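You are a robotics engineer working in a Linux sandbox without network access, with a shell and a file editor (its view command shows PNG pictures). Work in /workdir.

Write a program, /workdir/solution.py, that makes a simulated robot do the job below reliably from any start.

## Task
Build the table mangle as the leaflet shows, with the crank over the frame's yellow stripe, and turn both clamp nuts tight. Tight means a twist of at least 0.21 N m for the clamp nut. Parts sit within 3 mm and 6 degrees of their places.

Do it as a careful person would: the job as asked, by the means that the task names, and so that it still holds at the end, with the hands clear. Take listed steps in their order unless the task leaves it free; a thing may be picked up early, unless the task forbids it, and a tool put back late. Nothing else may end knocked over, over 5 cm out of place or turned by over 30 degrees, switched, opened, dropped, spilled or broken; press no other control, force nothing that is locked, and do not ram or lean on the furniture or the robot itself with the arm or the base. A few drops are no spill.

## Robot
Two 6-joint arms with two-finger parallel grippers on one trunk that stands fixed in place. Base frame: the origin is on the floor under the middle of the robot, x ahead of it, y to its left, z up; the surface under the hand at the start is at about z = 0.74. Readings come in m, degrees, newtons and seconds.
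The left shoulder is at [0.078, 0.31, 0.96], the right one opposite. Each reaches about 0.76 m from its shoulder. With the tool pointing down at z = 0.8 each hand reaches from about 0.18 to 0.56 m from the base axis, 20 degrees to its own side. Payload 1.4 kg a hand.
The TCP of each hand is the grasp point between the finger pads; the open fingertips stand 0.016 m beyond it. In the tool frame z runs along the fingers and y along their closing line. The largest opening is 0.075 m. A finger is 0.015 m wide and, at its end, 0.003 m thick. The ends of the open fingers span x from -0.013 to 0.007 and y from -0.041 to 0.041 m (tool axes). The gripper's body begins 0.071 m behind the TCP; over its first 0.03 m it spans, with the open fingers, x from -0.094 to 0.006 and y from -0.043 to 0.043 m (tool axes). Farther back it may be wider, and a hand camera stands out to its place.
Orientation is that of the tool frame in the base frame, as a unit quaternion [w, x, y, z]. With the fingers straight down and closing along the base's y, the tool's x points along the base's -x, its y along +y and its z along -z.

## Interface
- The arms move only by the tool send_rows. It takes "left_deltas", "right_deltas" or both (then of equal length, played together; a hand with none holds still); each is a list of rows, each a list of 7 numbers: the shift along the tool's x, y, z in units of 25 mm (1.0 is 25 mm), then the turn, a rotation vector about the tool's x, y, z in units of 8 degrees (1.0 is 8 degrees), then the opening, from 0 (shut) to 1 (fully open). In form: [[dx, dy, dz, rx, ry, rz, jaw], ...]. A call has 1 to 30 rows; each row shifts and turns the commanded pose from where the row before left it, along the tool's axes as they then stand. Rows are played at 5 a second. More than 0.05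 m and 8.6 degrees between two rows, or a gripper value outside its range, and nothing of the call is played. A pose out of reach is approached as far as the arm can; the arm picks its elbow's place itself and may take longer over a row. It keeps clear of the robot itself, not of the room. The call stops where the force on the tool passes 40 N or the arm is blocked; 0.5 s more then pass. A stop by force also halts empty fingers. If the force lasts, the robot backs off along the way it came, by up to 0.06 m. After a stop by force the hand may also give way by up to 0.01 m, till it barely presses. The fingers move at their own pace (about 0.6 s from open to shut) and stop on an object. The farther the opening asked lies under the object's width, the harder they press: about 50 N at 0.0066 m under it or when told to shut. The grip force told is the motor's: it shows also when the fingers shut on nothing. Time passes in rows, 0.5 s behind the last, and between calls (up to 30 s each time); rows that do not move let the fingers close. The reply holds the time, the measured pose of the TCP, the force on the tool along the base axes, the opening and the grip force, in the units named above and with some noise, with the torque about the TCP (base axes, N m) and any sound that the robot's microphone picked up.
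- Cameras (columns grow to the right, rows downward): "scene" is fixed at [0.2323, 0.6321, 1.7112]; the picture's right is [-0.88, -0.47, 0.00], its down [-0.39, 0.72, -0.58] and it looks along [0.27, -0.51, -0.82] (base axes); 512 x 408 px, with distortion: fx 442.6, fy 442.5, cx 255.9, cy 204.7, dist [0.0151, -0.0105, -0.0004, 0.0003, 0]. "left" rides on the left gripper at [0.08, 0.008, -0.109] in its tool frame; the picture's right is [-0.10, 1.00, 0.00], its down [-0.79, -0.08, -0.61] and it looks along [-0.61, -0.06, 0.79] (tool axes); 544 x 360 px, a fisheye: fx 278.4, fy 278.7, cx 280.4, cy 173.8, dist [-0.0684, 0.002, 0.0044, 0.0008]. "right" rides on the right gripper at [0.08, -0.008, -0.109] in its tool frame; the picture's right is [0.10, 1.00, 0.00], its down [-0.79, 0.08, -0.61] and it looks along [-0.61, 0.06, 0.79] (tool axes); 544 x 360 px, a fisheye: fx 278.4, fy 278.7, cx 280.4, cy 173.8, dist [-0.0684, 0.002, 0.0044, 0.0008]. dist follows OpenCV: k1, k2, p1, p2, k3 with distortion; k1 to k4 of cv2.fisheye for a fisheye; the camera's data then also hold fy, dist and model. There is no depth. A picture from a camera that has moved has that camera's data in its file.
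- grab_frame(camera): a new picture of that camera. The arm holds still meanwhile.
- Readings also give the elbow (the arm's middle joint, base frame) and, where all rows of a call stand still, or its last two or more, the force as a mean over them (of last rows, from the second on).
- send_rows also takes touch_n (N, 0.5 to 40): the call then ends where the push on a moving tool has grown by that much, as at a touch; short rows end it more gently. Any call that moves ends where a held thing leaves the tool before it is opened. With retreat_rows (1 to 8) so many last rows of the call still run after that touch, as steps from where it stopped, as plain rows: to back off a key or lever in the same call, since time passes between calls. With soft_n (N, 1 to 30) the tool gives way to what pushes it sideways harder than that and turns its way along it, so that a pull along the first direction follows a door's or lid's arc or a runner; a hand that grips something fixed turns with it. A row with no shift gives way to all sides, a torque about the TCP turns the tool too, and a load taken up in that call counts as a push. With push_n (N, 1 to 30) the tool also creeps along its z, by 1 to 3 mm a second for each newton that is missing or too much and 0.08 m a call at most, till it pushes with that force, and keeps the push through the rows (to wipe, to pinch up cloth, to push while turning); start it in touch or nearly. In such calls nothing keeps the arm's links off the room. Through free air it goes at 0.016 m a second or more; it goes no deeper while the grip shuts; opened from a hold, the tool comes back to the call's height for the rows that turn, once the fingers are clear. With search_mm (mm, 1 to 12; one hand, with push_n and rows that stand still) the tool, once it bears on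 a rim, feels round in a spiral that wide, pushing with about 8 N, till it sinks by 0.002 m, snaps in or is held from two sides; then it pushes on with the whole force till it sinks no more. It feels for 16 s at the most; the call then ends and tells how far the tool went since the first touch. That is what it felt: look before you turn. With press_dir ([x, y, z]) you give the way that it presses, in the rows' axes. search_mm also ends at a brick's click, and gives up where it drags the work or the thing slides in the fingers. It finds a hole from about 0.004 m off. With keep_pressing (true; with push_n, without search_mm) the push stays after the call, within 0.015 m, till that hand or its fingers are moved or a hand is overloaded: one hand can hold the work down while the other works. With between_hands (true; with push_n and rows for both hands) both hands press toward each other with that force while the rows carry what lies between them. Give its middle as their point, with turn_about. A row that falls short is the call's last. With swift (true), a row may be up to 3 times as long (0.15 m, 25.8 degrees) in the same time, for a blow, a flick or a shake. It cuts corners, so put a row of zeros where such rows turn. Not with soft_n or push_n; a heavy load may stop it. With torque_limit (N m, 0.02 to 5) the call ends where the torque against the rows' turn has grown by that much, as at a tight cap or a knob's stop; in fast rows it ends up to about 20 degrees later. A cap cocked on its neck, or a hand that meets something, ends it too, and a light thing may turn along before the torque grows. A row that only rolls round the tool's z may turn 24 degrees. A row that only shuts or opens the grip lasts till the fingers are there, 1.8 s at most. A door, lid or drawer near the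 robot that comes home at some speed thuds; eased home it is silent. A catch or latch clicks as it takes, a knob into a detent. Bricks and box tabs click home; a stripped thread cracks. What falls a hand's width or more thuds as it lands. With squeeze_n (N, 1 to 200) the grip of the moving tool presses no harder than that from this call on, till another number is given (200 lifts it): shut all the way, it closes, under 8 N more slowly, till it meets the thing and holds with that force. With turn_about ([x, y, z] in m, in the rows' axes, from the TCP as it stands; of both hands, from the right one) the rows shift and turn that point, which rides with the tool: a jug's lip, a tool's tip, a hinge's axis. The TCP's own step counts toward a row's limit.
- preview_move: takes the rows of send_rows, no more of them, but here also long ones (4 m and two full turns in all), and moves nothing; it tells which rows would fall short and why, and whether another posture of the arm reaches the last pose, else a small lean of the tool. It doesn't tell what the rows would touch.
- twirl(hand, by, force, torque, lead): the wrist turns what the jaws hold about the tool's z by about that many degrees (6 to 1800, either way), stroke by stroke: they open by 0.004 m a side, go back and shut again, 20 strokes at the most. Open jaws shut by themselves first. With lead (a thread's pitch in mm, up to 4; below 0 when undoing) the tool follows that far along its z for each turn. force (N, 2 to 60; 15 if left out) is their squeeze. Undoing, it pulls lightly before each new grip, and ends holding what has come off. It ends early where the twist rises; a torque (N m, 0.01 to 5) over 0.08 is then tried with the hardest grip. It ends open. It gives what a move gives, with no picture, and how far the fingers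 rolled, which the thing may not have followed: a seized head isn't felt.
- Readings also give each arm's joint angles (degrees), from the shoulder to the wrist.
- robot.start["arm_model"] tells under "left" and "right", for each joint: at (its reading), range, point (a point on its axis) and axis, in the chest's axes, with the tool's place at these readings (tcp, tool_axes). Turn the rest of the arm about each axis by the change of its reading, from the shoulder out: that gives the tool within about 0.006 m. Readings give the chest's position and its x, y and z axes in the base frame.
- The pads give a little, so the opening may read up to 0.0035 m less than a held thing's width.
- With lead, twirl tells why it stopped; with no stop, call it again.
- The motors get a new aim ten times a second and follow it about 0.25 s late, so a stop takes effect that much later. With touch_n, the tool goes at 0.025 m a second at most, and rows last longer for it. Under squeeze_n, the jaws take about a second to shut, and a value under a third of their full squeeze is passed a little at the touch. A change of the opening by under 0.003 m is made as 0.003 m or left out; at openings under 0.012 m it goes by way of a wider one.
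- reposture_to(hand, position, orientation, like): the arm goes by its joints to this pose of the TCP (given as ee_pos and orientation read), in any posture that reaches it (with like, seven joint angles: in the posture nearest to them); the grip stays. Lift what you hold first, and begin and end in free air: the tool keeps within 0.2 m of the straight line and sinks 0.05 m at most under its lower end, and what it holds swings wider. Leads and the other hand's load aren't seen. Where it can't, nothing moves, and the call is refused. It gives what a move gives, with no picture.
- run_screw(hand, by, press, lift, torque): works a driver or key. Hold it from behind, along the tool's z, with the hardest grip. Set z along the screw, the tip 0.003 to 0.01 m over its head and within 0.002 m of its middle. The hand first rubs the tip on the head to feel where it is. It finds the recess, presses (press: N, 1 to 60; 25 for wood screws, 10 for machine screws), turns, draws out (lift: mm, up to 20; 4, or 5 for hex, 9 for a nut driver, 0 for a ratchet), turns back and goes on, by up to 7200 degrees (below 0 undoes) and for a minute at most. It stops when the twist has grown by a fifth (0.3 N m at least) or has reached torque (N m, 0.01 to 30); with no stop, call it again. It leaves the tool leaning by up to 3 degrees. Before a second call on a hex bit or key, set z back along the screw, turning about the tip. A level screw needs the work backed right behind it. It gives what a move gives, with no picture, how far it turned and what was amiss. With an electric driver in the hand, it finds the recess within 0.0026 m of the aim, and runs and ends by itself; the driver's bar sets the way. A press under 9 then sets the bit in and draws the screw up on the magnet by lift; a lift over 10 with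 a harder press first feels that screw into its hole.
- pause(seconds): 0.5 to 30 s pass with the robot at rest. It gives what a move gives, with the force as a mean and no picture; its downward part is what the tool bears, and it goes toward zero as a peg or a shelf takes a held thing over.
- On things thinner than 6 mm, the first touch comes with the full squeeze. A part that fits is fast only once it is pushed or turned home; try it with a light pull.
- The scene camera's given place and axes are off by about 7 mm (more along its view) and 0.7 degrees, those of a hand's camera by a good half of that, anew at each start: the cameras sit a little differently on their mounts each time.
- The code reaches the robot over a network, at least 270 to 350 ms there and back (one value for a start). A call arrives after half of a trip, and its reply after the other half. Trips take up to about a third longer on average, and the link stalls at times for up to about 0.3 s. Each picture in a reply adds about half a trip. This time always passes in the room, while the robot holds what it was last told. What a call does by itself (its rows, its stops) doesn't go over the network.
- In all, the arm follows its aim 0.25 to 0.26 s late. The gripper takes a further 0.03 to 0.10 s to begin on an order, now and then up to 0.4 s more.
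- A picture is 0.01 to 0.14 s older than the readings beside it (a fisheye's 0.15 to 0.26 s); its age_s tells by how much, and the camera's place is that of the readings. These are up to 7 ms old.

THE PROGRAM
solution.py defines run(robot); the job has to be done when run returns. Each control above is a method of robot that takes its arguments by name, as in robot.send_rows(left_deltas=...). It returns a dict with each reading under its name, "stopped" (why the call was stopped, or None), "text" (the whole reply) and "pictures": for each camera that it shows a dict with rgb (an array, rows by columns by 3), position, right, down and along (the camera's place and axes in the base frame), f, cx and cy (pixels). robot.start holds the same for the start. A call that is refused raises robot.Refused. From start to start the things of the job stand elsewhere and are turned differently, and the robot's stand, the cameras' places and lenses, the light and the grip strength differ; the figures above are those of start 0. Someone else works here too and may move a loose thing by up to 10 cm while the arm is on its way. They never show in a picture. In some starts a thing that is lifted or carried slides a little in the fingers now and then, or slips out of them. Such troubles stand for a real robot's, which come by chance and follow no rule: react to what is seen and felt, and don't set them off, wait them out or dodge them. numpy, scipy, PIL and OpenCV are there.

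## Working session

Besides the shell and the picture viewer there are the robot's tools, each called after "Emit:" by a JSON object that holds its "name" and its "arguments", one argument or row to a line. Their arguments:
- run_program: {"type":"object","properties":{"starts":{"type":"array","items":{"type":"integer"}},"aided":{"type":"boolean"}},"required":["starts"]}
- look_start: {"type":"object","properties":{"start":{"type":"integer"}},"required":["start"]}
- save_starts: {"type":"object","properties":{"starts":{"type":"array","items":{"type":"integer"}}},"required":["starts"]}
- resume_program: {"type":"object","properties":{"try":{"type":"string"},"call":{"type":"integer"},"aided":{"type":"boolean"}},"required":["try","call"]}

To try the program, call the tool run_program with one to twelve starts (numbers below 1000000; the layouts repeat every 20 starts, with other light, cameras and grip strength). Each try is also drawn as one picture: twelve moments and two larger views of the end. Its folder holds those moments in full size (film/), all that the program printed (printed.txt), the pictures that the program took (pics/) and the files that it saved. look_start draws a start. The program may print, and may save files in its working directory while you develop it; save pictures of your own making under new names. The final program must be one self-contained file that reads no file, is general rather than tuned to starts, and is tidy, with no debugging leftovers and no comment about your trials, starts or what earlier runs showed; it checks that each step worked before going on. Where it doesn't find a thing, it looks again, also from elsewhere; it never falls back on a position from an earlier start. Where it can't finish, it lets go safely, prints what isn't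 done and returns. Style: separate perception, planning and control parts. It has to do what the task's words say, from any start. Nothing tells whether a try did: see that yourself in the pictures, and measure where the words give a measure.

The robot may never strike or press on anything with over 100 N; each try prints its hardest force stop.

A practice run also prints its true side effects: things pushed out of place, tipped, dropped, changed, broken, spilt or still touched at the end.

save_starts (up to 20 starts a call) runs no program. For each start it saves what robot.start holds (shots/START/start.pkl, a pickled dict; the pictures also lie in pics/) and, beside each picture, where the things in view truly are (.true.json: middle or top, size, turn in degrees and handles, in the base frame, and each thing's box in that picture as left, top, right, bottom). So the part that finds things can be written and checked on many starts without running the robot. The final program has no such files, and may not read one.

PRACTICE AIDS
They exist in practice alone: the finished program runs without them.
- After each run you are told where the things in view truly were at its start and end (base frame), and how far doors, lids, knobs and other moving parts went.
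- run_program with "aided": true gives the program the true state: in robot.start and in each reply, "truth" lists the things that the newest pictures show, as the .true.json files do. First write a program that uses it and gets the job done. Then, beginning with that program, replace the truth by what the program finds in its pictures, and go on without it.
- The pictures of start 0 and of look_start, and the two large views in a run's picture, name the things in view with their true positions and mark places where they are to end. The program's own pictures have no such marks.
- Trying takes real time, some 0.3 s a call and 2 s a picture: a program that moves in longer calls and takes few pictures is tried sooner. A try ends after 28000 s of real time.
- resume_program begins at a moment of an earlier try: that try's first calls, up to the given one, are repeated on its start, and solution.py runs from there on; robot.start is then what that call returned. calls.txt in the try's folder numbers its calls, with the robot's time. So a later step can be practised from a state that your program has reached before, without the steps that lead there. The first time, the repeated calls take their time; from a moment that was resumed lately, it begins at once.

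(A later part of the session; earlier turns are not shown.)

```bash
cd /workdir && cat src/d_shapes.py src/e_vision.py
```

```text
BOTH = (1, -1)
QUARTERS = tuple(itertools.product(BOTH, BOTH))


@functools.lru_cache(64)
def hand_shape(side, opening):
    """The gripper with its camera, in the tool's frame, at an opening in millimetres."""
    cuts = [(14.3, (5.7, -5.8), (0.3, 3.2)), (-7.4, (3.3, -22), (0.2, 8.5)),
            (-50, (6.2, -68), (4.6, 22.9)), (-70, (6.2, -94), (4.6, 25))]
    half, mirror, solids = opening / 2, SIDES[side], []
    for sign in BOTH:
        rings = [[(x, sign * (half + y), z) for x in xs for y in ys] for z, xs, ys in cuts]
        solids += [Solid(a + b, paint) for a, b, paint in zip(rings, rings[1:], ("finger", "finger", "bulk"))]
    camera = np.array(list(itertools.product((-11, 11), (-11, 11), (-20, 4)))) @ ry(-37.5).T
    solids += [box((-20, 6.2), (mirror * (half - 34.8), mirror * (half + 5)), (-72, -65.1), "finger"),
               box((-90, 0), (-47, 47), (-98, -71), "bulk"),
               rod(2, (-200, -98), 33, "bulk", (-44, 0), sides=8)]
    strut = box((-20, 80), (3 * mirror, 13 * mirror), (-120, -110), "bulk")
    return Shape(solids), Shape([Solid(camera + (80, 8 * mirror, -109), "bulk"), strut])


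UPPER_ARM_SHAPE = Shape([box((-20, 60), (-40, 40), (0, 300), "bulk")], spacing=8)
FOREARM_SHAPE = Shape([box((-20, 300), (-38, 38), (240, 360), "bulk")], spacing=8)
WRIST_SHAPE = Shape([rod(0, (235, 355), 31, "bulk", (0, 250), sides=8), box((265, 350), (-30, 30), (250, 300), "bulk")],
                    spacing=8)
TRUNK_SHAPE = Shape([box((-100, 166), (-500, 500), (600, 860), "bulk"),
                     *(box((0, 118), (side * 242, side * 358), (860, 1010), "bulk") for side in BOTH)], spacing=8)
UNSEEN = Shape([box((380, 800), (-700, 700), (740, 932), "bulk")], spacing=20)


def frame_shape():
    """The origin is on the table under the middle of the frame, and x points to the stripe."""
    solids = [box((-133.8, 133.8), (-74.2, 74.2), (4.6, 11.6), "green"),
              box((119.3, 133.6), (-68.7, 68.7), (11.6, 11.8), "yellow")]
    for end in BOTH:
        cheek = (end * 103.2, end * 116.7)
        solids += [box(cheek, (-29.6, 29.6), (11.6, 68), "green"),
                   rod(2, (167.8, 192), 2.8, "steel", (end * 110, end * 22), sides=12),
                   box((-98.8, 98.8), (end * 27.4, end * 30.4), (11.6, 17.3), "green"),
                   box((end * 96.5, end * 98.8), (-27.4, 27.4), (11.6, 17.3), "green")]
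        for side in BOTH:
            post = [(12.9, 68), (29.6, 68), (29.6, 167.8), (14.5, 167.8), (12.9, 161)]
            wing = [(29.6, 45.8), (77.2, 77.4), (77.2, 81.6), (29.6, 81.6)]
            solids += [plate(cheek, [(side * y, z) for y, z in outline], "green") for outline in (post, wing)]
            solids.append(rod(2, (81.6, 93.5), 2.3, "steel", (end * 110, side * 56.5), sides=12))
    return Shape(solids)


def roller_shape(paint, *extras):
    solids = [rod(0, (-93.6, 93.6), 20.1, paint, sides=24), *extras]
    for end in BOTH:
        solids += [rod(0, (end * 93.6, end * 102.2), (14.5, 12.6), "steel"),
                   rod(0, (end * 102.2, end * 119.8), 11.7, "brass")]
    return Shape(solids)


def block_shape():
    """The flanges lie on either side in y."""
    body = [(x * end, y, z) for end in BOTH for y in (-7.5, 7.5) for x, z in ((11.7, 0), (12.5, 1.8), (12.5, 17))]
    solids = [Solid(body, "white"), rod(2, (17, 25.3, 27), (3.3, 3.3, 2), "white", sides=12)]
    flange = [(12.8, 3.6), (12.8, 17), (7.5, 17), (7.5, 7), (9.3, 3.6)]
    return Shape(solids + [plate((-17.2, 17.2), [(side * y, z) for y, z in flange], "white") for side in BOTH])


SHORT_STYLES = ((15, 0, 0), (30, 0, 0), (0, 0, 0), (45, 0, 0), (-15, 0, 0), (-30, 0, 0))
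LEANING_STYLES = ((15, 0, -6), (0, 0, -5), (30, 0, -7), (-15, 0, -3), (45, 0, -7.5), (-30, 0, 0), (38, 0, -7.5), (-37, 0, 1))
LONG_STYLES = ((0, 3, 0), (10, 0, 0), (8, 18, 0), (20, 0, 0), (15, 32, 0), (30, 0, 0), (45, 0, 0), (45, -20, 0),
               (30, -50, 0), (45, -50, 0))


class Kind:
    """A sort of thing and how it is handled. The fingers close along its y.

    spin: the axis about which its turn doesn't matter; reversible: it may go in end for end;
    seats: where it belongs in the frame (mm); entry: the height at which it would catch;
    drop: how high over its seat it may be let go;
    ends: how far from its middle it has to fit; width, tip: its width between the fingers and the
    height of their tips; styles: the tool's tilts and shifts along x and z, the best first;
    level: the height of its origin over what it lies on; perches: how high that may be, give or take;
    paint, mark: its main paint, and the one that tells best whether and which way it is there.

    Each way in which a part may lie after a fall is a kind of its own. Its `proper` kind lists them in
    `lies`, and has the pose `within` there.
    """

    def __init__(self, name, shape, spin=None, reversible=True, seats=(), seat_turn=0, entry=0, drop=3, ends=0,
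                 width=0, tip=0, styles=SHORT_STYLES, squeeze=30, weight=0.0, level=0, perches=((0, 0.3),),
                 paint=None, mark=None):
        self.name, self.shape, self.spin, self.reversible = name, shape, spin, reversible
        self.seats = [pose(rz(seat_turn), np.array(seat) * MM) for seat in seats]
        self.entry, self.drop, self.ends = entry * MM, drop * MM, ends * MM
        self.width, self.tip, self.level = width * MM, tip * MM, level * MM
        self.styles, self.squeeze, self.weight = styles, squeeze, weight
        self.paint = PAINT.get(paint, shape.paints[0])
        self.mark = PAINT.get(mark, self.paint)
        self.small = shape.radius < 0.04
        self.perches = ((0, 0.3), (8, 4)) if self.small else perches
        self.proper, self.within, self.lies = self, np.eye(4), [self]

    def may_lie(self, angle, turn, width):
        """Adds the lie in which the part is turned about z and then tipped over about y."""
        R = ry(angle) @ rz(turn)
        corners = self.shape.corners @ R.T
        within = pose(R, -np.r_[(corners.min(0) + corners.max(0))[:2] / 2, corners[:, 2].min()])
        shape = Shape([Solid(apply(within, solid.points) / MM, list(PAINTS)[solid.paint]) for solid in self.shape.solids])
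        lie = Kind(self.name, shape, reversible=False, width=width, tip=shape.middle[2] / MM, styles=LEANING_STYLES,
                   squeeze=self.squeeze)
        lie.proper, lie.within = self, within
        self.lies.append(lie)


FRAME = Kind("frame", frame_shape(), reversible=False, perches=((0, 0.03),), mark="yellow")
PAN = Kind("drip pan",
           Shape([Solid([(a * x, b * y, z) for a, b in QUARTERS for x, y, z in ((92, 24.3, 0), (94, 26.3, 19.6))], "tin"),
                  box((-94.2, 94.2), (-26.5, 26.5), (19.7, 20), "rim"),
                  box((-91.6, 91.6), (-23.9, 23.9), (19.9, 20.05), "zinc")]),
           seats=[(0, 0, 12)], entry=17.5, ends=94, width=52, tip=9,
           styles=((0, -15, 0), (6, -8, 0), (-8, -11, 0), (15, 0, 0), (30, 0, 0), (45, 0, 0), (45, -30, 0),
                   (34, 62, 0), (42, 69, 0), (30, -75, 0), (45, -75, 0)),
           squeeze=20, weight=1.0, paint="zinc")
CRANK_ROLLER = Kind("crank roller",
                    roller_shape("cream", rod(0, (119.8, 132.7), 4.3, "steel", sides=12),
                                 box((132.7, 139), (-7, 7), (-55, 5), "steel"),
                                 rod(0, (139, 182.5), 8.8, "handle", (0, -50.4), sides=12)),
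                    spin=0, reversible=False, seats=[(0, 0, 80)], entry=180, ends=110, width=40, tip=-12,
                    styles=LONG_STYLES, squeeze=50, weight=3.0, level=20, perches=((4, 3),), mark="handle")
PRESSURE_ROLLER = Kind("pressure roller", roller_shape("grey"), spin=0, seats=[(0, 0, 120)], entry=180,
                       ends=110, width=40, tip=-12, styles=LONG_STYLES, squeeze=50, weight=3.0, level=20, perches=((4, 3),))
BLOCK = Kind("bearing block", block_shape(), seats=[(110, 0, 132), (-110, 0, 132)], seat_turn=90,
             entry=168, ends=15, width=26, tip=9)
SPRING = Kind("rubber spring", Shape([rod(2, (0, 17), 9, "red"), *(hole(4.2, z, paint="maroon") for z in (0, 17))]),
              spin=2, seats=[(110, 0, 150), (-110, 0, 150)], entry=159, width=18, tip=6, squeeze=8)
BOARD = Kind("feed board",
             Shape([box((-122, 122), (-22, 22), (0.2, 8.8), "pine"), *(hole(3.8, 8.8, (end * 110, 0)) for end in BOTH)]),
             seats=[(0, 56.5, 82), (0, -56.5, 82)], entry=93.5, drop=8.5, ends=110, width=44, tip=2,
             styles=[(tilt, slide, depth) for depth in (-4, 0)
                     for tilt, slide in ((20, 0), (10, 0), (30, 0), (30, -20), (45, 0), (0, 0), (45, -30))]
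             + [(30, -105, 0), (45, -100, 0), (45, -60, 0)],
             squeeze=45, weight=0.5, perches=((14, 0.7), (4, 5)), mark="hole")
BAR = Kind("top bar",
           Shape([box((-125, 125), (-30, 30), (0, 7), "green"), box((-60, 60), (-6.8, 6.8), (7, 27.5), "green"),
                  *(hole(3.1, 7, (end * 110, end * 22)) for end in BOTH)]),
           seats=[(0, 0, 168)], entry=192, ends=110, width=14, tip=11,
           styles=LONG_STYLES, squeeze=50, weight=2.0, perches=((10, 6),))
NUT = Kind("clamp nut",
           Shape([rod(2, (0, 0.8, 14.1, 14.9), (13.1, 13.9, 13.9, 13.1), "black", sides=24),
                  rod(2, (-0.05, 15), 4.8, "brass"), hole(2.9, 15), hole(2.9, 0)]),
           spin=2, seats=[(110, 22, 181.5), (-110, -22, 181.5)], entry=192, width=28.5, tip=3.5)
for part_kind, *way in ((BLOCK, 90, 90, 34), (BLOCK, 90, 0, 26), (BLOCK, 137, 90, 34), (BLOCK, 147, 0, 26),
                        (SPRING, 90, 0, 18), (NUT, 90, 0, 28.5)):
    part_kind.may_lie(*way)
NUT_HOME, NUT_PITCH = 175 * MM, 1 * MM
ROLLER_REST = Kind("roller rest",
                   Shape([box((-82, 82), (-63, 63), (0, 6), "brown"),
                          *(box((a * 60, a * 76), (b * y, b * (y + 6)), (6, 28), "brown")
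                            for a, b in QUARTERS for y in (8, 56))]))
RACK = Kind("ribbed board",
            Shape([box((-90, 90), (-115, 115), (0, 6), "brown"),
                   *(box((end * 66, end * 74), (-115, 115), (6, 14), "brown") for end in BOTH)]))
STEPS = (PAN, CRANK_ROLLER, PRESSURE_ROLLER, BLOCK, SPRING, BOARD, BAR, NUT)


# ======================================================================================
# Perception: pictures, and fitting shapes to their edges
# ======================================================================================

TONE_AXES = np.array([[0.22, 0.22, 0.22], [1.3, -1.3, 0.0], [0.5, 0.5, -1.0]], "f4")


def tones(rgb):
    """Log brightness and two log colour ratios, so that shade hardly counts."""
    return np.log(np.asarray(rgb, "f4") + 14) @ TONE_AXES.T


PAINT_TONES = tones(list(PAINTS.values()))


class Picture:
    """A picture, its lens, and the pose T of its camera as far as that is known."""

    def __init__(self, data):
        self.rgb = np.asarray(data["rgb"], "f4")
        self.focus = np.array([data["f"], data.get("fy", data["f"])])
        self.centre = np.array([data["cx"], data["cy"]])
        self.dist = np.asarray(data.get("dist", np.zeros(5)), float)
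        self.fisheye = data.get("model") == "fisheye"
        axes = np.c_[data["right"], data["down"], data["along"]]
        self.T = pose(Rotation.from_matrix(axes).as_matrix(), data["position"])
        self.size = np.array(self.rgb.shape[1::-1])
        self.tone = tones(cv2.GaussianBlur(self.rgb, (0, 0), 0.7))
        self.own = []
        self.slope_maps = {}

    def project(self, X):
        """Pixels of points given in the camera's frame."""
        k = self.dist
        if self.fisheye:
            r = np.maximum(np.hypot(X[..., 0], X[..., 1]), 1e-9)
            t = np.minimum(np.arctan2(r, X[..., 2]), 1.6)
            s = t * t
            flat = X[..., :2] * (t * (1 + s * (k[0] + s * (k[1] + s * (k[2] + s * k[3])))) / r)[..., None]
        else:
            flat = X[..., :2] / np.maximum(X[..., 2:], 1e-3)
            x, y = flat[..., 0], flat[..., 1]
            s = np.minimum(x * x + y * y, 1.5)
            lean = np.stack([2 * k[2] * x * y + k[3] * (s + 2 * x * x),
                             k[2] * (s + 2 * y * y) + 2 * k[3] * x * y], -1)
            flat = flat * (1 + s * (k[0] + s * (k[1] + s * k[4])))[..., None] + lean
        return flat * self.focus + self.centre

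    def rays(self, pixels):
        """Unit rays through pixels, in the camera's frame."""
        flat = (np.asarray(pixels, float) - self.centre) / self.focus
        guess = flat
        for _ in range(4):
            if self.fisheye:
                t = np.linalg.norm(guess, axis=-1, keepdims=True)
                ray = np.concatenate([guess * np.sinc(t / np.pi), np.cos(t)], -1)
            else:
                ray = unit(np.concatenate([guess, np.ones_like(guess[..., :1])], -1))
            guess = guess + flat - (self.project(ray) - self.centre) / self.focus
        return ray

    def inside(self, pixels, margin=3):
        within = np.all((pixels > margin) & (pixels < self.size - 1 - margin), -1)
        if self.fisheye:
            within &= np.linalg.norm(pixels - self.centre, axis=-1) < 0.96 * self.focus[0] - margin
        return within

    def slopes(self, blur):
        """Slopes of tone along the rows and the columns, scaled so that blur doesn't lessen them."""
        if blur not in self.slope_maps:
            soft = cv2.GaussianBlur(self.tone, (0, 0), blur)
            self.slope_maps[blur] = [cv2.Sobel(soft, -1, dx, 1 - dx) * blur / 10 for dx in (1, 0)]
        return self.slope_maps[blur]

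    @staticmethod
    def sample(image, pixels):
        return cv2.remap(image, pixels.astype("f4"), None, cv2.INTER_LINEAR,
                         borderMode=cv2.BORDER_REPLICATE)


def cast(things, rays):
    """Inverse depth, paint and normal that rays meet among things (shape, pose in the camera)."""
    nearness = np.zeros(len(rays))
    paint, normal = np.full(len(rays), PAINT["table"]), np.zeros((len(rays), 3))
    for shape, T in things:
        middle = apply(T, shape.middle)
        reach = np.sqrt(max(middle @ middle - shape.radius ** 2, 0))
        near = np.flatnonzero(rays @ middle > (reach if reach else -1))
        if len(near):
            w, p, n = shape.cast(inv(T)[:3, 3], rays[near] @ T[:3, :3])
            closer = w > nearness[near]
            at = near[closer]
            nearness[at], paint[at], normal[at] = w[closer], p[closer], n[closer] @ T[:3, :3].T
    return nearness, paint, normal


class Outline:
    """The points on a shape's edges that a picture should show, and what lies on either side."""

    def __init__(self, picture, shape, T, others, every=3.0):
        X = apply(T, shape.points)
        facing = [np.sum((n @ T[:3, :3].T) * X, 1) < 0 for n in (shape.left, shape.right)]
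        shows = np.where(shape.rounded, facing[0] ^ facing[1], facing[0] | facing[1])
        index = np.flatnonzero(shows & shape.sharp)
        pixels = picture.project(X[index])
        step = picture.project(X[index] + shape.steps[index] @ T[:3, :3].T) - pixels
        length = np.linalg.norm(step, axis=1)
        run = np.floor(np.cumsum(np.minimum(length, every)) / every)
        keep = (np.diff(run, prepend=-1) > 0) & picture.inside(pixels)
        index, pixels = index[keep], pixels[keep]
        across = unit(step[keep])[:, ::-1] * [1, -1]
        depth = np.linalg.norm(X[index], axis=1)
        rays = np.vstack([unit(X[index]), picture.rays(np.vstack([pixels - across, pixels + across]))])
        near, paint, normal = (np.split(a, 3) for a in cast([(shape, T), *others], rays))
        same = paint[1] == paint[2]
        flush = same & (np.sum(normal[1] * normal[2], 1) > 0.9)
        dark = (paint[1] >= PAINT["finger"]) & (paint[2] >= PAINT["finger"])
        keep = (near[0] * (depth - 0.6 * MM) < 1) & ~flush & ~dark
        for other in (o for o in others if any(o is own for own in picture.own)):
            for side in (-4, 4):
                keep &= cast([other], picture.rays(pixels + side * across))[0] * depth < 1
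        self.points, self.pixels = shape.points[index[keep]], pixels[keep]
        self.across, self.crease = across[keep], same[keep]
        self.scale = picture.focus[0] * MM / depth[keep]
        self.outward = np.clip((near[1] - near[2]) * depth * 40, -1, 1)[keep]
        self.paints = np.c_[paint[1], paint[2]][keep]
        self.change = PAINT_TONES[self.paints[:, 1]] - PAINT_TONES[self.paints[:, 0]]
        telling = np.all(np.sort(self.paints) == (PAINT["pine"], PAINT["hole"]), axis=1)
        self.weight = np.where(self.crease, 0.3, np.where(telling, 4.0, 1.0))

    def __len__(self):
        return len(self.points)

    def strength(self, slope):
        """How much (0 to 1) slopes of tone, an array per point, look like the expected edges."""
        size = np.linalg.norm(self.change, axis=1)
        agreed = np.maximum(np.einsum("nkc,nc->nk", slope, unit(self.change)), 0)
        plain = np.linalg.norm(slope, axis=2)
        trust = np.clip(size / 0.25, 0, 0.85)[:, None]
        value = trust * agreed + (1 - trust) * plain
        return value ** 2 / (value ** 2 + (0.015 + 0.05 * np.minimum(size, 0.8))[:, None] ** 2), value

    def measure(self, picture, reach):
        """Offsets (px) and strengths of the likely edges across each point."""
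        offsets = np.arange(-reach - 1, reach + 1.01, 0.5)
        line = self.pixels[:, None] + offsets[:, None] * self.across[:, None]
        side = self.across[:, None, ::-1] * [1, -1]
        colour = sum(picture.sample(picture.rgb, line + k * side) for k in (-1.2, 0, 1.2)) / 3
        slope = gaussian_filter1d(colour, 1.3, axis=1, order=1, mode="nearest") * 2
        level = gaussian_filter1d(colour, 5.0, axis=1, mode="nearest") + 14
        strength, value = self.strength((slope / level) @ TONE_AXES.T)
        # Blur mixes light, not grey values, so an edge lies a little toward its bright side.
        value *= level.mean(2) * (gaussian_filter1d(colour.mean(2), 1.3, axis=1, mode="nearest") + 14) ** 0.6
        before, here, after = value[:, :-2], value[:, 1:-1], value[:, 2:]
        peak = (here > before) & (here >= after) & picture.inside(line[:, 1:-1], 1)
        fine = 0.25 * (before - after) / np.minimum(before - 2 * here + after, -1e-9)
        rank = np.argsort(-np.where(peak, strength[:, 1:-1], -1), axis=1)[:, :5]
        self.offsets = np.take_along_axis(offsets[1:-1] + np.clip(fine, -0.25, 0.25), rank, 1)
        self.found = np.take_along_axis(strength[:, 1:-1] * peak, rank, 1)

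    def match(self, picture, T, slack):
        """Misses (px) and weights of the best edge at each point, with the shape at T."""
        moved = np.sum((picture.project(apply(T, self.points)) - self.pixels) * self.across, 1)
        miss = self.offsets - moved[:, None]
        fit = self.found / (1 + (miss / np.hypot(slack, 0.25 * self.scale)[:, None]) ** 2) ** 2
        best = fit.argmax(1)[:, None]
        return np.take_along_axis(miss, best, 1)[:, 0], np.take_along_axis(fit, best, 1)[:, 0]

    def flow(self, picture, T):
        """How each point's pixel moves with a small motion of the shape: n x 2 x 6."""
        X = apply(T, self.points)
        by_shift = np.stack([picture.project(X + 1e-5 * axis) - picture.project(X)
                             for axis in T[:3, :3].T], -1) / 1e-5
        return np.concatenate([by_shift, np.cross(self.points[:, None], by_shift)], -1)

    def rate(self, picture, T, motions, blur):
        """How well the picture bears out each of many small motions of the shape."""
        turned = Rotation.from_rotvec(motions[:, 3:]).as_matrix()
        shifted = Rotation.from_rotvec(motions[:, 3:] / 2).apply(motions[:, :3])
        X = apply(T, np.tensordot(self.points, turned, (1, 2)) + shifted).astype("f4")
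        pixels = picture.project(X)
        slope = sum(picture.sample(image, pixels) * self.across[:, k, None, None].astype("f4")
                    for k, image in enumerate(picture.slopes(blur)))
        strength = np.where(picture.inside(pixels), self.strength(slope)[0], 0.15)
        return self.weight @ strength / self.weight.sum()


def rough_fit(picture, shape, T, cov, others):
    """Searches the poses that the covariance allows, from coarse to fine."""
    root = np.linalg.cholesky(cov + 1e-12 * np.eye(6))
    random = np.random.default_rng(0)
    outline = Outline(picture, shape, T, others, every=max(2.5, min(12, 12 * shape.radius / T[2, 3])))
    if len(outline) < 8:
        return np.zeros(6)
    flow = outline.flow(picture, T) @ root
    sizes, axes = np.linalg.eigh(np.einsum("nai,naj->ij", flow, flow) / len(flow))
    sizes = np.sqrt(np.maximum(sizes, 1e-9))
    best, width = np.zeros((1, 6)), 1.3 * sizes
    while width.max() > 1.5:
        blur = next((b for b in (1.2, 2.5) if np.prod(np.maximum(2 * width / b, 1)) < 1500), 5.0)
        count = int(np.clip(6 * np.prod(np.maximum(2 * width / blur, 1)), 100, 2000))
        tries = best[random.integers(len(best), size=count)]
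        tries = np.vstack([best, tries + random.normal(size=(count, 6)) * width / sizes * (width > 0.7)])
        rating = outline.rate(picture, T, tries @ (root @ axes).T, blur) - 0.004 * np.sum(tries ** 2, 1)
        best = tries[np.argsort(-rating)[:6]]
        width = np.minimum(width, min(width.max() / 2, 1.2 * blur))
    return root @ axes @ best[0]


class Fit:
    """A shape fitted to a picture: its pose T in the camera, the share `score` of its edges that
    are borne out, and the curvature and slope of their likelihood over small motions."""

    def __init__(self, picture, shape, T, cov, others):
        stiffness = np.linalg.inv(cov + 1e-12 * np.eye(6))
        self.motion = rough_fit(picture, shape, T, cov, others)
        self.score = self.count = self.surprise = 0
        for reach, slack in ((6, 2.5), (4, 1.4), (3, 0.9)):
            self.T = T @ screw(self.motion)
            outline = Outline(picture, shape, self.T, others, every=2.5)
            if len(outline) < 10:
                self.score = 0
                return
            outline.measure(picture, reach)
            J = np.einsum("na,nai->ni", outline.across, outline.flow(picture, self.T))
            for _ in range(4):
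                miss, weight = outline.match(picture, self.T, slack)
                self.score = weight @ outline.weight / outline.weight.sum()
                self.weigh(np.c_[J, outline.outward, outline.outward * outline.scale], miss,
                           weight * outline.weight / (0.25 + 0.25 * outline.scale ** 2))
                self.motion += np.linalg.solve(self.curvature + stiffness, self.slope - stiffness @ self.motion)
                before, self.T = self.T, T @ screw(self.motion)
        # Long edges fit wherever a part lies along them, so its ends have to be borne out as well.
        lengthwise = outline.weight * (J[:, 0] * MM / outline.scale) ** 2
        self.score = min(self.score, (2.5 * weight @ lengthwise + 1.5 * self.score) / (lengthwise.sum() + 1.5))
        self.T, self.outline, self.count = before, outline, outline.weight.sum()
        self.surprise = np.sqrt(self.motion @ stiffness @ self.motion)

    def weigh(self, J, miss, weight):
        """Sums up the edges; the outline may be a little swollen or shrunk, in pixels and in truth."""
        H, g = J.T @ (J * weight[:, None]), J.T @ (weight * miss)
        share = H[:6, 6:] @ np.linalg.inv(H[6:, 6:] + np.eye(2) / 0.2 ** 2)
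        self.curvature, self.slope = H[:6, :6] - share @ H[6:, :6], g[:6] - share @ g[6:]
```

```bash
cd /workdir && cat src/f_belief.py src/g1_ground.py
```

```text
# ======================================================================================
# Perception: one Kalman filter over the arms' errors and the poses of all things
# ======================================================================================

class Belief:
    """The joint covariance of its members, each of which has six unknowns."""

    SIZE = 6 * 28

    def __init__(self):
        self.cov = np.zeros((self.SIZE, self.SIZE))
        self.members = []

    def enrol(self, member, cov):
        at = slice(6 * len(self.members), 6 * len(self.members) + 6)
        self.members.append(member)
        self.cov[at, at] = cov
        return at

    @contextlib.contextmanager
    def on_trial(self):
        """What is learnt within is forgotten again."""
        cov, states = self.cov.copy(), [dict(vars(member)) for member in self.members]
        yield
        self.cov = cov
        for member, state in zip(self.members, states):
            vars(member).update(state)

    def rewrite(self, at, J, noise):
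        """The unknowns `at` become J times all unknowns, plus noise."""
        rows = J @ self.cov
        self.cov[at], self.cov[:, at] = rows, rows.T
        self.cov[at, at] = rows @ J.T + noise

    def learn(self, camera, thing, fit):
        """Takes in a fit of the thing in a picture of that camera."""
        damp = np.linalg.inv(np.eye(6) + fit.curvature @ spread(0.15, 0.07))
        H, g, total = damp @ fit.curvature, damp @ fit.slope, np.zeros(self.SIZE)
        for _ in range(3):
            T, J = thing.seen_from(camera)
            gain = self.cov @ J.T @ np.linalg.inv(np.eye(6) + H @ J @ self.cov @ J.T)
            step = gain @ (g - H @ (unscrew(inv(fit.T) @ T) - J @ total)) - total
            total += step
            for member in self.members:
                member.nudge(step[member.at])
        self.cov -= gain @ H @ J @ self.cov
        self.cov = (self.cov + self.cov.T) / 2


class Joints:
    """An arm's joint readings q, and the offsets by which the true angles differ from them."""

    def __init__(self, belief, side):
        self.side, self.q, self.offsets = side, JOINT_REST.copy(), np.zeros(6)
        self.at = belief.enrol(self, np.diag(np.radians([1.2, 0.8, 0.9, 4, 2, 3]) ** 2))
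        self.stand = Body(belief, None, np.eye(4), np.zeros((6, 6)))
        # Over the middle of the work the readings are right in place, though not in turn.
        middle = pose(DOWN, (0.4, 0.3 * SIDES[side], 0.95))
        J, A = np.zeros((6, Belief.SIZE)), adjoint(pose(None, middle[:3, 3]))
        J[:3, self.at] = -joint_twists(side, inverse(side, middle), middle[:3, 3])[:3]
        belief.rewrite(self.stand.at, J, A @ spread(np.array([5, 3, 3]), np.array([0.3, 0.8, 0.1])) @ A.T)

    def nudge(self, x):
        self.offsets = self.offsets + np.degrees(x)

    def pose(self, q=None):
        return self.stand.T @ forward(self.side, (self.q if q is None else q) + self.offsets)

    def sway(self):
        J = self.stand.sway()
        J[:, self.at] = adjoint(self.stand.T) @ joint_twists(self.side, self.q + self.offsets)
        return J


class Body:
    """Something with an uncertain pose T on its parent (None for the robot's base)."""

    def __init__(self, belief, parent, T, cov):
        self.belief, self.parent, self.T = belief, parent, T
        self.at = belief.enrol(self, cov)

    def nudge(self, x):
        self.T = self.T @ screw(x)

    def pose(self):
        return self.parent.pose() @ self.T if self.parent else self.T

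    def sway(self):
        """How the body moves in the base frame with each unknown."""
        J = self.parent.sway() if self.parent else np.zeros((6, Belief.SIZE))
        J[:, self.at] = adjoint(self.pose())
        return J

    def seen_from(self, other):
        """The pose in the other's frame, and how it moves (in own axes) with each unknown."""
        T = self.pose()
        if other is None:
            return T, adjoint(inv(T)) @ self.sway()
        return inv(other.pose()) @ T, adjoint(inv(T)) @ (self.sway() - other.sway())

    def doubt(self, other):
        J = self.seen_from(other)[1]
        return J @ self.belief.cov @ J.T

    def put(self, parent, T, cov):
        """Forgets what was known: the body is at about T on this parent."""
        self.parent, self.T = parent, T
        self.belief.rewrite(self.at, np.zeros((6, Belief.SIZE)), cov)

    def hand_over(self, parent, noise, keep=np.eye(6)):
        """The body stays where it is but rides on a new parent; `keep` picks what is still known."""
        self.T, J = self.seen_from(parent)
        self.parent = parent
        self.belief.rewrite(self.at, keep @ J, noise)

    def loosen(self, noise):
        self.belief.cov[self.at, self.at] += noise


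class Rig:
    """Where one hand and its camera truly are, given the arm's readings."""

    PLAY = spread(1.0, 0.2)

    def __init__(self, belief, side, reading):
        self.side = side
        self.joints = Joints(belief, side)
        self.hand = Body(belief, self.joints, np.eye(4), self.PLAY)
        self.mount = inv(self.tool_reading(reading)) @ Picture(reading["pictures"][side]).T
        self.camera = Body(belief, self.hand, self.mount, spread(np.array([2.5, 2.5, 4.5]), 0.3))
        self.read(reading)

    def tool_reading(self, reading):
        w, *xyz = reading[self.side + "_orientation"]
        return pose(Rotation.from_quat([*xyz, w]).as_matrix(), reading[self.side + "_ee_pos"])

    def read(self, reading):
        self.opening = reading[self.side + "_finger_gap"]
        self.follow(self.tool_reading(reading))

    def follow(self, T):
        """Takes the tool's pose as read. The play of the links changes as the arm moves."""
        distance, angle = gap(forward(self.side, self.joints.q), T)
        q = inverse(self.side, T)
        self.joints.q = self.joints.q if q is None else q
        if distance > 0.5 * MM or angle > 0.3:
            keep = math.exp(-(distance + 2 * MM * angle + 3 * MM) / 0.2)
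            J = np.zeros((6, Belief.SIZE))
            J[:, self.hand.at] = keep * np.eye(6)
            self.hand.T = screw(keep * unscrew(self.hand.T))
            self.hand.belief.rewrite(self.hand.at, J, (1 - keep ** 2) * self.PLAY)

    def tool_at(self, q):
        return self.joints.pose(q) @ self.hand.T

    def joints_for(self, T):
        """The readings at which the tool truly is at T, or None."""
        q = inverse(self.side, inv(self.joints.stand.T) @ T @ inv(self.hand.T))
        return None if q is None else q - self.joints.offsets

    @property
    def shape(self):
        return hand_shape(self.side, round(self.opening / MM * 2) / 2)[0]


class Thing(Body):
    """A thing of the job. It rides on the base, on a hand, or on the frame once it is fitted.

    tried: the arms and holds used on it; not_at: lies and poses at which the fingers closed on nothing;
    stiff: a nut that a light grip doesn't turn."""

    def __init__(self, belief, kind):
        super().__init__(belief, None, np.eye(4), np.zeros((6, 6)))
        self.kind, self.seat, self.lost, self.stiff, self.tight = kind, None, True, False, False
        self.tried, self.not_at, self.fell_from = [], [], None

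    @property
    def body(self):
        return self.kind.shape, self.pose()


def lying(kind, T, millimetres, degrees):
    """The covariance of a thing's pose where it lies on something level."""
    tilt = 0.3 * degrees if kind is BAR else 0.02 if kind is FRAME else 0.3
    cov = spread(np.array([millimetres, millimetres, 0.1 if kind is FRAME else 0.4 if kind.small else 1.5]),
                 np.array([tilt, tilt, degrees]))
    if kind is CRANK_ROLLER:
        cov[3:, 3:] += np.outer(T[:3, 0], T[:3, 0]) * np.radians(degrees) ** 2
    return in_own_axes(kind, T[:3, :3].T, cov)


def somewhere_near(kind, slack):
    """The covariance of the first guess at a pose, with that slack (mm) in its height."""
    along, across, turn = {FRAME: (12, 12, 4), RACK: (12, 12, 3), ROLLER_REST: (12, 12, 3)}.get(
        kind, (4, 4, 8) if kind.small else (7, 4, 2))
    tilt = 0.3 if kind.small else 0.6 * slack
    return in_own_axes(kind, np.eye(3), spread(np.array([along, across, slack]),
                                               np.array([8 if kind is CRANK_ROLLER else tilt, tilt, turn])))


def in_own_axes(kind, R, cov):
    """Turns a covariance by R, and leaves out a turn that doesn't show."""
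    A = adjoint(pose(R))
    if kind.spin is not None and kind is not CRANK_ROLLER:
        A[3 + kind.spin] = 0
    return A @ cov @ A.T


# ======================================================================================
# Perception: the table as the pictures of a survey show it from above
# ======================================================================================

class Ground:
    """Maps, in cells on the plane of the table, of where the table is and where tall things stand."""

    CELL, CORNER, CELLS = 0.0025, np.array([0.1, -0.8]), (320, 640)

    def __init__(self, table, tall):
        self.table, self.bare = table, table & ~tall
        self.tall_distance = self.distances(~tall)

    @classmethod
    def places(cls, height):
        x, y = (np.indices(cls.CELLS) + 0.5) * cls.CELL + cls.CORNER[:, None, None]
        return np.dstack([x, y, np.full_like(x, TABLE + height)]).astype("f4")

    @classmethod
    def distances(cls, free):
        return cv2.distanceTransform(free.astype("u1"), cv2.DIST_L2, 5) * cls.CELL

    @classmethod
    def lookup(cls, image, points):
        cells = np.clip(((points[..., :2] - cls.CORNER) / cls.CELL).astype(int), 0, np.array(cls.CELLS) - 1)
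        return image[cells[..., 0], cells[..., 1]]

    @classmethod
    def relief(cls, bodies):
        """How high the bodies reach over each cell, or 0."""
        heights = np.zeros(cls.CELLS, "f4")
        solids = [apply(T, solid.points) for shape, T in bodies for solid in shape.solids]
        for points in sorted(solids, key=lambda points: points[:, 2].max()):
            cells = (points[:, :2] - cls.CORNER) / cls.CELL
            cv2.fillConvexPoly(heights, cv2.convexHull(cells[:, ::-1].astype("i4")), points[:, 2].max())
        return heights

    @classmethod
    def footprint(cls, bodies):
        return cls.relief(bodies) > 0

    def spare(self, bodies):
        """How far each cell is from the bodies and from the end of the bare table."""
        return self.distances(self.bare & ~self.footprint(bodies))

    def from_tall(self, points):
        return self.lookup(self.tall_distance, points[points[:, 2] < TABLE + 0.3]).min(initial=1.0)


def edge_field(image, floor):
    """The direction of edges as a doubled angle, so that their sign doesn't count."""
    dx, dy = (np.atleast_3d(cv2.Sobel(image, -1, d, 1 - d)) / 8 for d in (1, 0))
    field = np.dstack([np.sum(dx * dx - dy * dy, 2), np.sum(2 * dx * dy, 2)])
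    return field / (np.sum(dx * dx + dy * dy, 2) + floor ** 2)[..., None]


def likeness(contrast, paint):
    """How much (0 to 1) a contrast with the table looks like that of a paint."""
    expected = PAINT_TONES[paint] - PAINT_TONES[PAINT["table"]]
    along, size = np.maximum(contrast @ unit(expected), 0), np.sum(contrast ** 2, -1)
    if paint in (PAINT["pine"], PAINT["table"]):
        return np.clip(1 + contrast[..., 0] / 0.15, 0, 1.3)
    if paint == PAINT["hole"]:
        return np.clip(-contrast[..., 0] / 0.4, -0.2, 2)
    return (along ** 2 / (size + (0.2 * np.linalg.norm(expected) + 0.02) ** 2)) ** 3


class View:
    """A picture of a survey: how it differs from bare wood, and which of it is of use."""

    COARSE = 4

    def __init__(self, picture):
        self.picture = picture
        pixels = (np.dstack(np.meshgrid(*(np.arange(n // self.COARSE) for n in picture.size))) + 0.5) * self.COARSE
        self.rays, self.inside = picture.rays(pixels), picture.inside(pixels)
        self.cover(picture.own)
        coarse = cv2.resize(picture.tone, self.inside.shape[::-1], interpolation=cv2.INTER_AREA)
        weight = self.clear * woodenness(coarse)
        self.hue = np.percentile(coarse[weight >= weight.max() / 2], 60, axis=0)[1:]
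        for _ in range(3):
            sums = cv2.GaussianBlur(np.dstack([coarse * weight[..., None], weight]), (0, 0), 9)
            wood = (sums[..., :3] + 1e-4 * np.median(coarse, (0, 1))) / (sums[..., 3:] + 1e-4)
            weight = self.clear * woodenness(coarse) * np.exp(-np.sum((coarse - wood) ** 2, 2) / 0.15 ** 2)
        self.contrast = picture.tone - cv2.resize(wood, picture.size)

    def cover(self, bodies):
        nearness, self.paints = (a.reshape(self.inside.shape) for a in cast(bodies, self.rays.reshape(-1, 3))[:2])
        self.nearness = nearness.astype("f4")
        self.clear = cv2.erode((self.inside & (nearness == 0)).astype("f4"), np.ones((3, 3)))

    def novelty(self, paint):
        """How much more each coarse pixel looks like the paint than like what is known to be there."""
        contrast = cv2.resize(self.contrast, self.inside.shape[::-1], interpolation=cv2.INTER_AREA)
        known = sum(likeness(contrast, other) * (self.paints == other) for other in np.unique(self.paints))
        return (likeness(contrast, paint) - known).astype("f4")

    def agreement(self, kind, T, others):
        """How much the telling paint of a kind, at T in the camera, stands out there; 0 if it is hidden."""
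        ratings = [0.0]
        for solid in (solid for solid in kind.shape.solids if solid.paint == kind.mark):
            middle = solid.points.mean(0)
            inner, outer = (solid.points + middle) / 2, solid.points + 5 * MM * unit(solid.points - middle)
            rays = unit(apply(T, np.vstack([inner, outer])))
            nearness, paints, _ = cast([(kind.shape, T)], rays)
            pixels = self.picture.project(rays)
            shows = (nearness >= cast(others, rays)[0]) & self.picture.inside(pixels)
            alike = likeness(self.picture.sample(self.contrast, pixels[None])[0], kind.mark)
            on, off = alike[shows & (paints == kind.mark)], alike[shows & (paints != kind.mark)]
            if len(on) > 1 and len(off) > 1:
                ratings.append(on.mean() - off.mean() - 0.15)
        return sum(ratings) / max(len(ratings) - 1, 1)

    def pattern(self, shape, T, others):
        """How well (-1 to 1) the tones within a shape, at T in the camera, go with its paints."""
        middle, steps = apply(T, shape.middle), np.linspace(-1, 1, 25)
        reach = self.picture.focus[0] * shape.radius / np.linalg.norm(middle)
        pixels = self.picture.project(middle) + reach * np.dstack(np.meshgrid(steps, steps))
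        rays = self.picture.rays(pixels.reshape(-1, 2))
        nearness, paints, _ = cast([(shape, T)], rays)
        shows = (nearness > cast(others, rays)[0]).reshape(25, 25) & self.picture.inside(pixels)
        shows = cv2.erode(shows.astype("u1"), np.ones((3, 3))) > 0
        if shows.sum() < 20:
            return 0.0
        both = np.array([PAINT_TONES[paints[shows.ravel()]], self.picture.sample(self.picture.tone, pixels)[shows]])
        both -= both.mean(1, keepdims=True)
        cov = np.einsum("anc,bnc->ab", both, both) / shows.sum()
        return cov[0, 1] / np.sqrt(np.prod(np.diag(cov) + 0.04 ** 2))

    def sample(self, coarse, pixels):
        return self.picture.sample(coarse, pixels / self.COARSE - 0.5)

    def look_up(self, points, by_depth=False):
        """The pixels of points, given by rows and columns, and how well each is seen.

        What is covered spoils the points before it too, unless this goes by depth."""
        X = apply(inv(self.picture.T).astype("f4"), points)
        pixels, distance = self.picture.project(X), np.linalg.norm(X, axis=-1)
        clear = self.sample(self.nearness, pixels) * (distance - 5 * MM) < 1 if by_depth else self.sample(self.clear, pixels)
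        return pixels, self.picture.inside(pixels) * clear * 0.01 / distance ** 4


def woodenness(tone, hue=(0.22, 0.42), tolerance=(0.26, 0.24)):
    """How much (0 to 1) a tone looks like the table's, which strong light may bleach."""
    alike = np.exp(-np.sum(((tone[..., 1:] - hue) / tolerance) ** 4, -1))
    return np.maximum(alike, np.clip((tone[..., 0] - 3.58) / 0.05, 0, 1)).astype("f4")


def from_above(views, height, features):
    """The mean over the views of `features(view, pixels)` at each cell of a level plane."""
    total, weights, places = 0, 0, Ground.places(height)
    for view in views:
        pixels, weight = view.look_up(places)
        total, weights = total + features(view, pixels) * weight[..., None], weights + weight
    return (total / (weights[..., None] + 0.003)).astype("f4")


def brink(tone, wood):
    """The first row of the table: behind the last sharp, straight step in tone, or else where the wood begins."""
    steps = np.percentile(np.linalg.norm(tone[4:] - tone[:-4], axis=2), 28, axis=1)
    if steps.max() > 0.15:
        return np.flatnonzero(steps > max(0.15, 0.6 * steps.max()))[-1] + 3
    share = wood.mean(1)
    return np.argmin(np.r_[0, np.cumsum(share - 0.4 * share.max())]) + 2


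def table_cells(tone, wood):
    """The cells inside the near, the right and the left edge of the table."""
    near, table = brink(tone[:160, 120:-120], wood[:160]), np.zeros(Ground.CELLS, bool)
    strips = [image[near:near + 160].swapaxes(0, 1) for image in (tone, wood)]
    right, left = (brink(*(strip[::way][:200] for strip in strips)) for way in (1, -1))
    table[near:-2, right:-left] = True
    return table


def map_ground(views, known, front):
    """Maps the table. What isn't wood on it, nor known, behind the line `front` stands tall."""
    def features(view, pixels):
        tone = view.picture.sample(view.picture.tone, pixels)
        wood = woodenness(tone, view.hue, (0.2, 0.33 * view.hue[1]))
        return np.dstack([wood, 1 - wood, tone])

    means, covered = from_above(views, 0, features), Ground.footprint(known)
    wood, strange = np.moveaxis(means[..., :2] > 0.45, 2, 0)
    table = table_cells(means[..., 2:] / (means[..., :2].sum(2, keepdims=True) + 1e-6), wood | covered)
    unknown = Ground.distances(~covered) > 0.03
    strange &= table & unknown & (Ground.places(0)[..., 0] > front)
    tall = cv2.morphologyEx(strange.astype("u1"), cv2.MORPH_OPEN, np.ones((17, 17)))
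    tall = cv2.morphologyEx(tall, cv2.MORPH_CLOSE, np.ones((41, 41)))
    for contour in cv2.findContours(tall, cv2.RETR_EXTERNAL, cv2.CHAIN_APPROX_SIMPLE)[0]:
        cv2.fillConvexPoly(tall, cv2.convexHull(contour), 1)
    return Ground(table, (tall > 0) & unknown)


def stencils(kind, yaws, paints):
    """For each yaw, weights round the middle of a kind, seen from above, for its paints and its edges."""
    half = int(kind.shape.radius / Ground.CELL) + 6
    size = (2 * half + 1,) * 2
    cells = np.dstack([*(np.indices(size) - half) * Ground.CELL, np.full(size, -3.0)])
    nearness, painted, _ = (a.reshape(*size, -1)[..., 0] for a in kind.shape.cast(3 * UP, cells.reshape(-1, 3) / 3))
    layers = [np.where(nearness > 0, np.minimum(3.01 - 1 / np.maximum(nearness, 0.1), 0.03), 0)]
    for paint, width in zip(paints, (12 * MM, 6 * MM)):
        body = (painted == paint) & (nearness > 0)
        ring = ~body & (Ground.distances(~body) < width)
        layers.append(body / body.sum() - ring / ring.sum())
    for yaw in yaws:
        turned = cv2.warpAffine(np.dstack(layers).astype("f4"), cv2.getRotationMatrix2D((half, half), float(yaw), 1), size)
        edges = edge_field(cv2.GaussianBlur(turned[..., 0], (0, 0), 1.0), 1.5 * MM)
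        yield np.dstack([turned[..., 1:], edges / np.sum(edges ** 2)])


def likely_places(views, kind, perch, table, allowed, yaws, count):
    """Ratings and poses at which the views show the colour and outline of a kind, the best first."""
    paints = [kind.paint] + [kind.mark] * (kind is BOARD)

    def features(view, pixels):
        contrast = view.picture.sample(view.contrast, pixels)
        return np.dstack([*(likeness(contrast, paint) for paint in paints), edge_field(contrast, 0.03)])

    maps = from_above(views, perch + (kind.level or min(kind.shape.high[2], 0.012)), features)
    maps *= Ground.distances(table)[..., None] > 8 * MM
    ratings = [sum(cv2.filter2D(maps[..., k], -1, weights[..., k]) for k in range(maps.shape[2]))
               for weights in stencils(kind, yaws, paints)]
    rating, yaw = np.max(ratings, 0) * allowed, yaws[np.argmax(ratings, 0)]
    places, found = Ground.places(perch + kind.level), []
    for _ in range(count):
        cell = np.unravel_index(rating.argmax(), rating.shape)
        T = pose(rz(yaw[cell]), places[cell])
        found.append((rating[cell], T))
        rating[np.all(np.abs(apply(inv(T), places)[..., :2]) < np.maximum(0.2 * kind.shape.high[:2], 0.016), -1)] = 0
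    return found


def ways_to_lie(kind, T):
    """The poses that a thing may have at a likely place."""
    rolls = (74, -74) if kind is CRANK_ROLLER else (0,)
    flips = range(0, 360, 360 if kind.reversible else 180 if kind is kind.proper else 30)
    return [T @ pose(rz(flip) @ rx(roll)) for flip in flips for roll in rolls]


def fallen_poses(views, kind, T, known, count):
    """Poses for a part that fell from T and lies, level or not, on whatever was below."""
    relief, random = np.maximum(Ground.relief(known), TABLE), np.random.default_rng(0)
    body = next(solid for solid in kind.shape.solids if solid.paint == kind.paint).points
    spots = random.uniform(body.min(0), body.max(0), (150, 3))
    novelties, best = [view.novelty(kind.paint) for view in views], np.array([[*T[:2, 3], heading(T), 0, 0]])
    for width in np.outer([1, 0.5, 0.3, 0.2, 0.12, 0.08], [0.04, 0.04, 25, 10, 70 if kind is CRANK_ROLLER else 18]):
        tries = best[random.integers(len(best), size=2000)] + random.normal(size=(2000, 5)) * width
        turns = Rotation.from_euler("ZYX", tries[:, 2:], True).as_matrix()
        places = np.c_[tries[:, :2], np.zeros(len(tries))]
        points = kind.shape.probes @ turns.transpose(0, 2, 1) + places[:, None]
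        places[:, 2] = (Ground.lookup(relief, points) - points[..., 2]).max(1)
        points, explained = spots @ turns.transpose(0, 2, 1) + places[:, None], 0
        for view, novelty in zip(views, novelties):
            pixels, weight = view.look_up(points, by_depth=True)
            spread_out = pixels - pixels.mean(1, keepdims=True)
            area = np.sqrt(np.abs(np.linalg.det(spread_out.transpose(0, 2, 1) @ spread_out)))
            explained = explained + area * np.mean((weight > 0) * view.sample(novelty, pixels), 1)
        order = np.argsort(-explained / np.abs(explained).max() + 2 * places[:, 2])
        best = tries[order[:60]]
    poses = []
    for k in order[:300]:
        T = pose(turns[k], places[k])
        poses += [T] if all(np.any(np.greater(gap(T, other), (0.006, 6))) for other in poses) else []
    return poses[:count]
```

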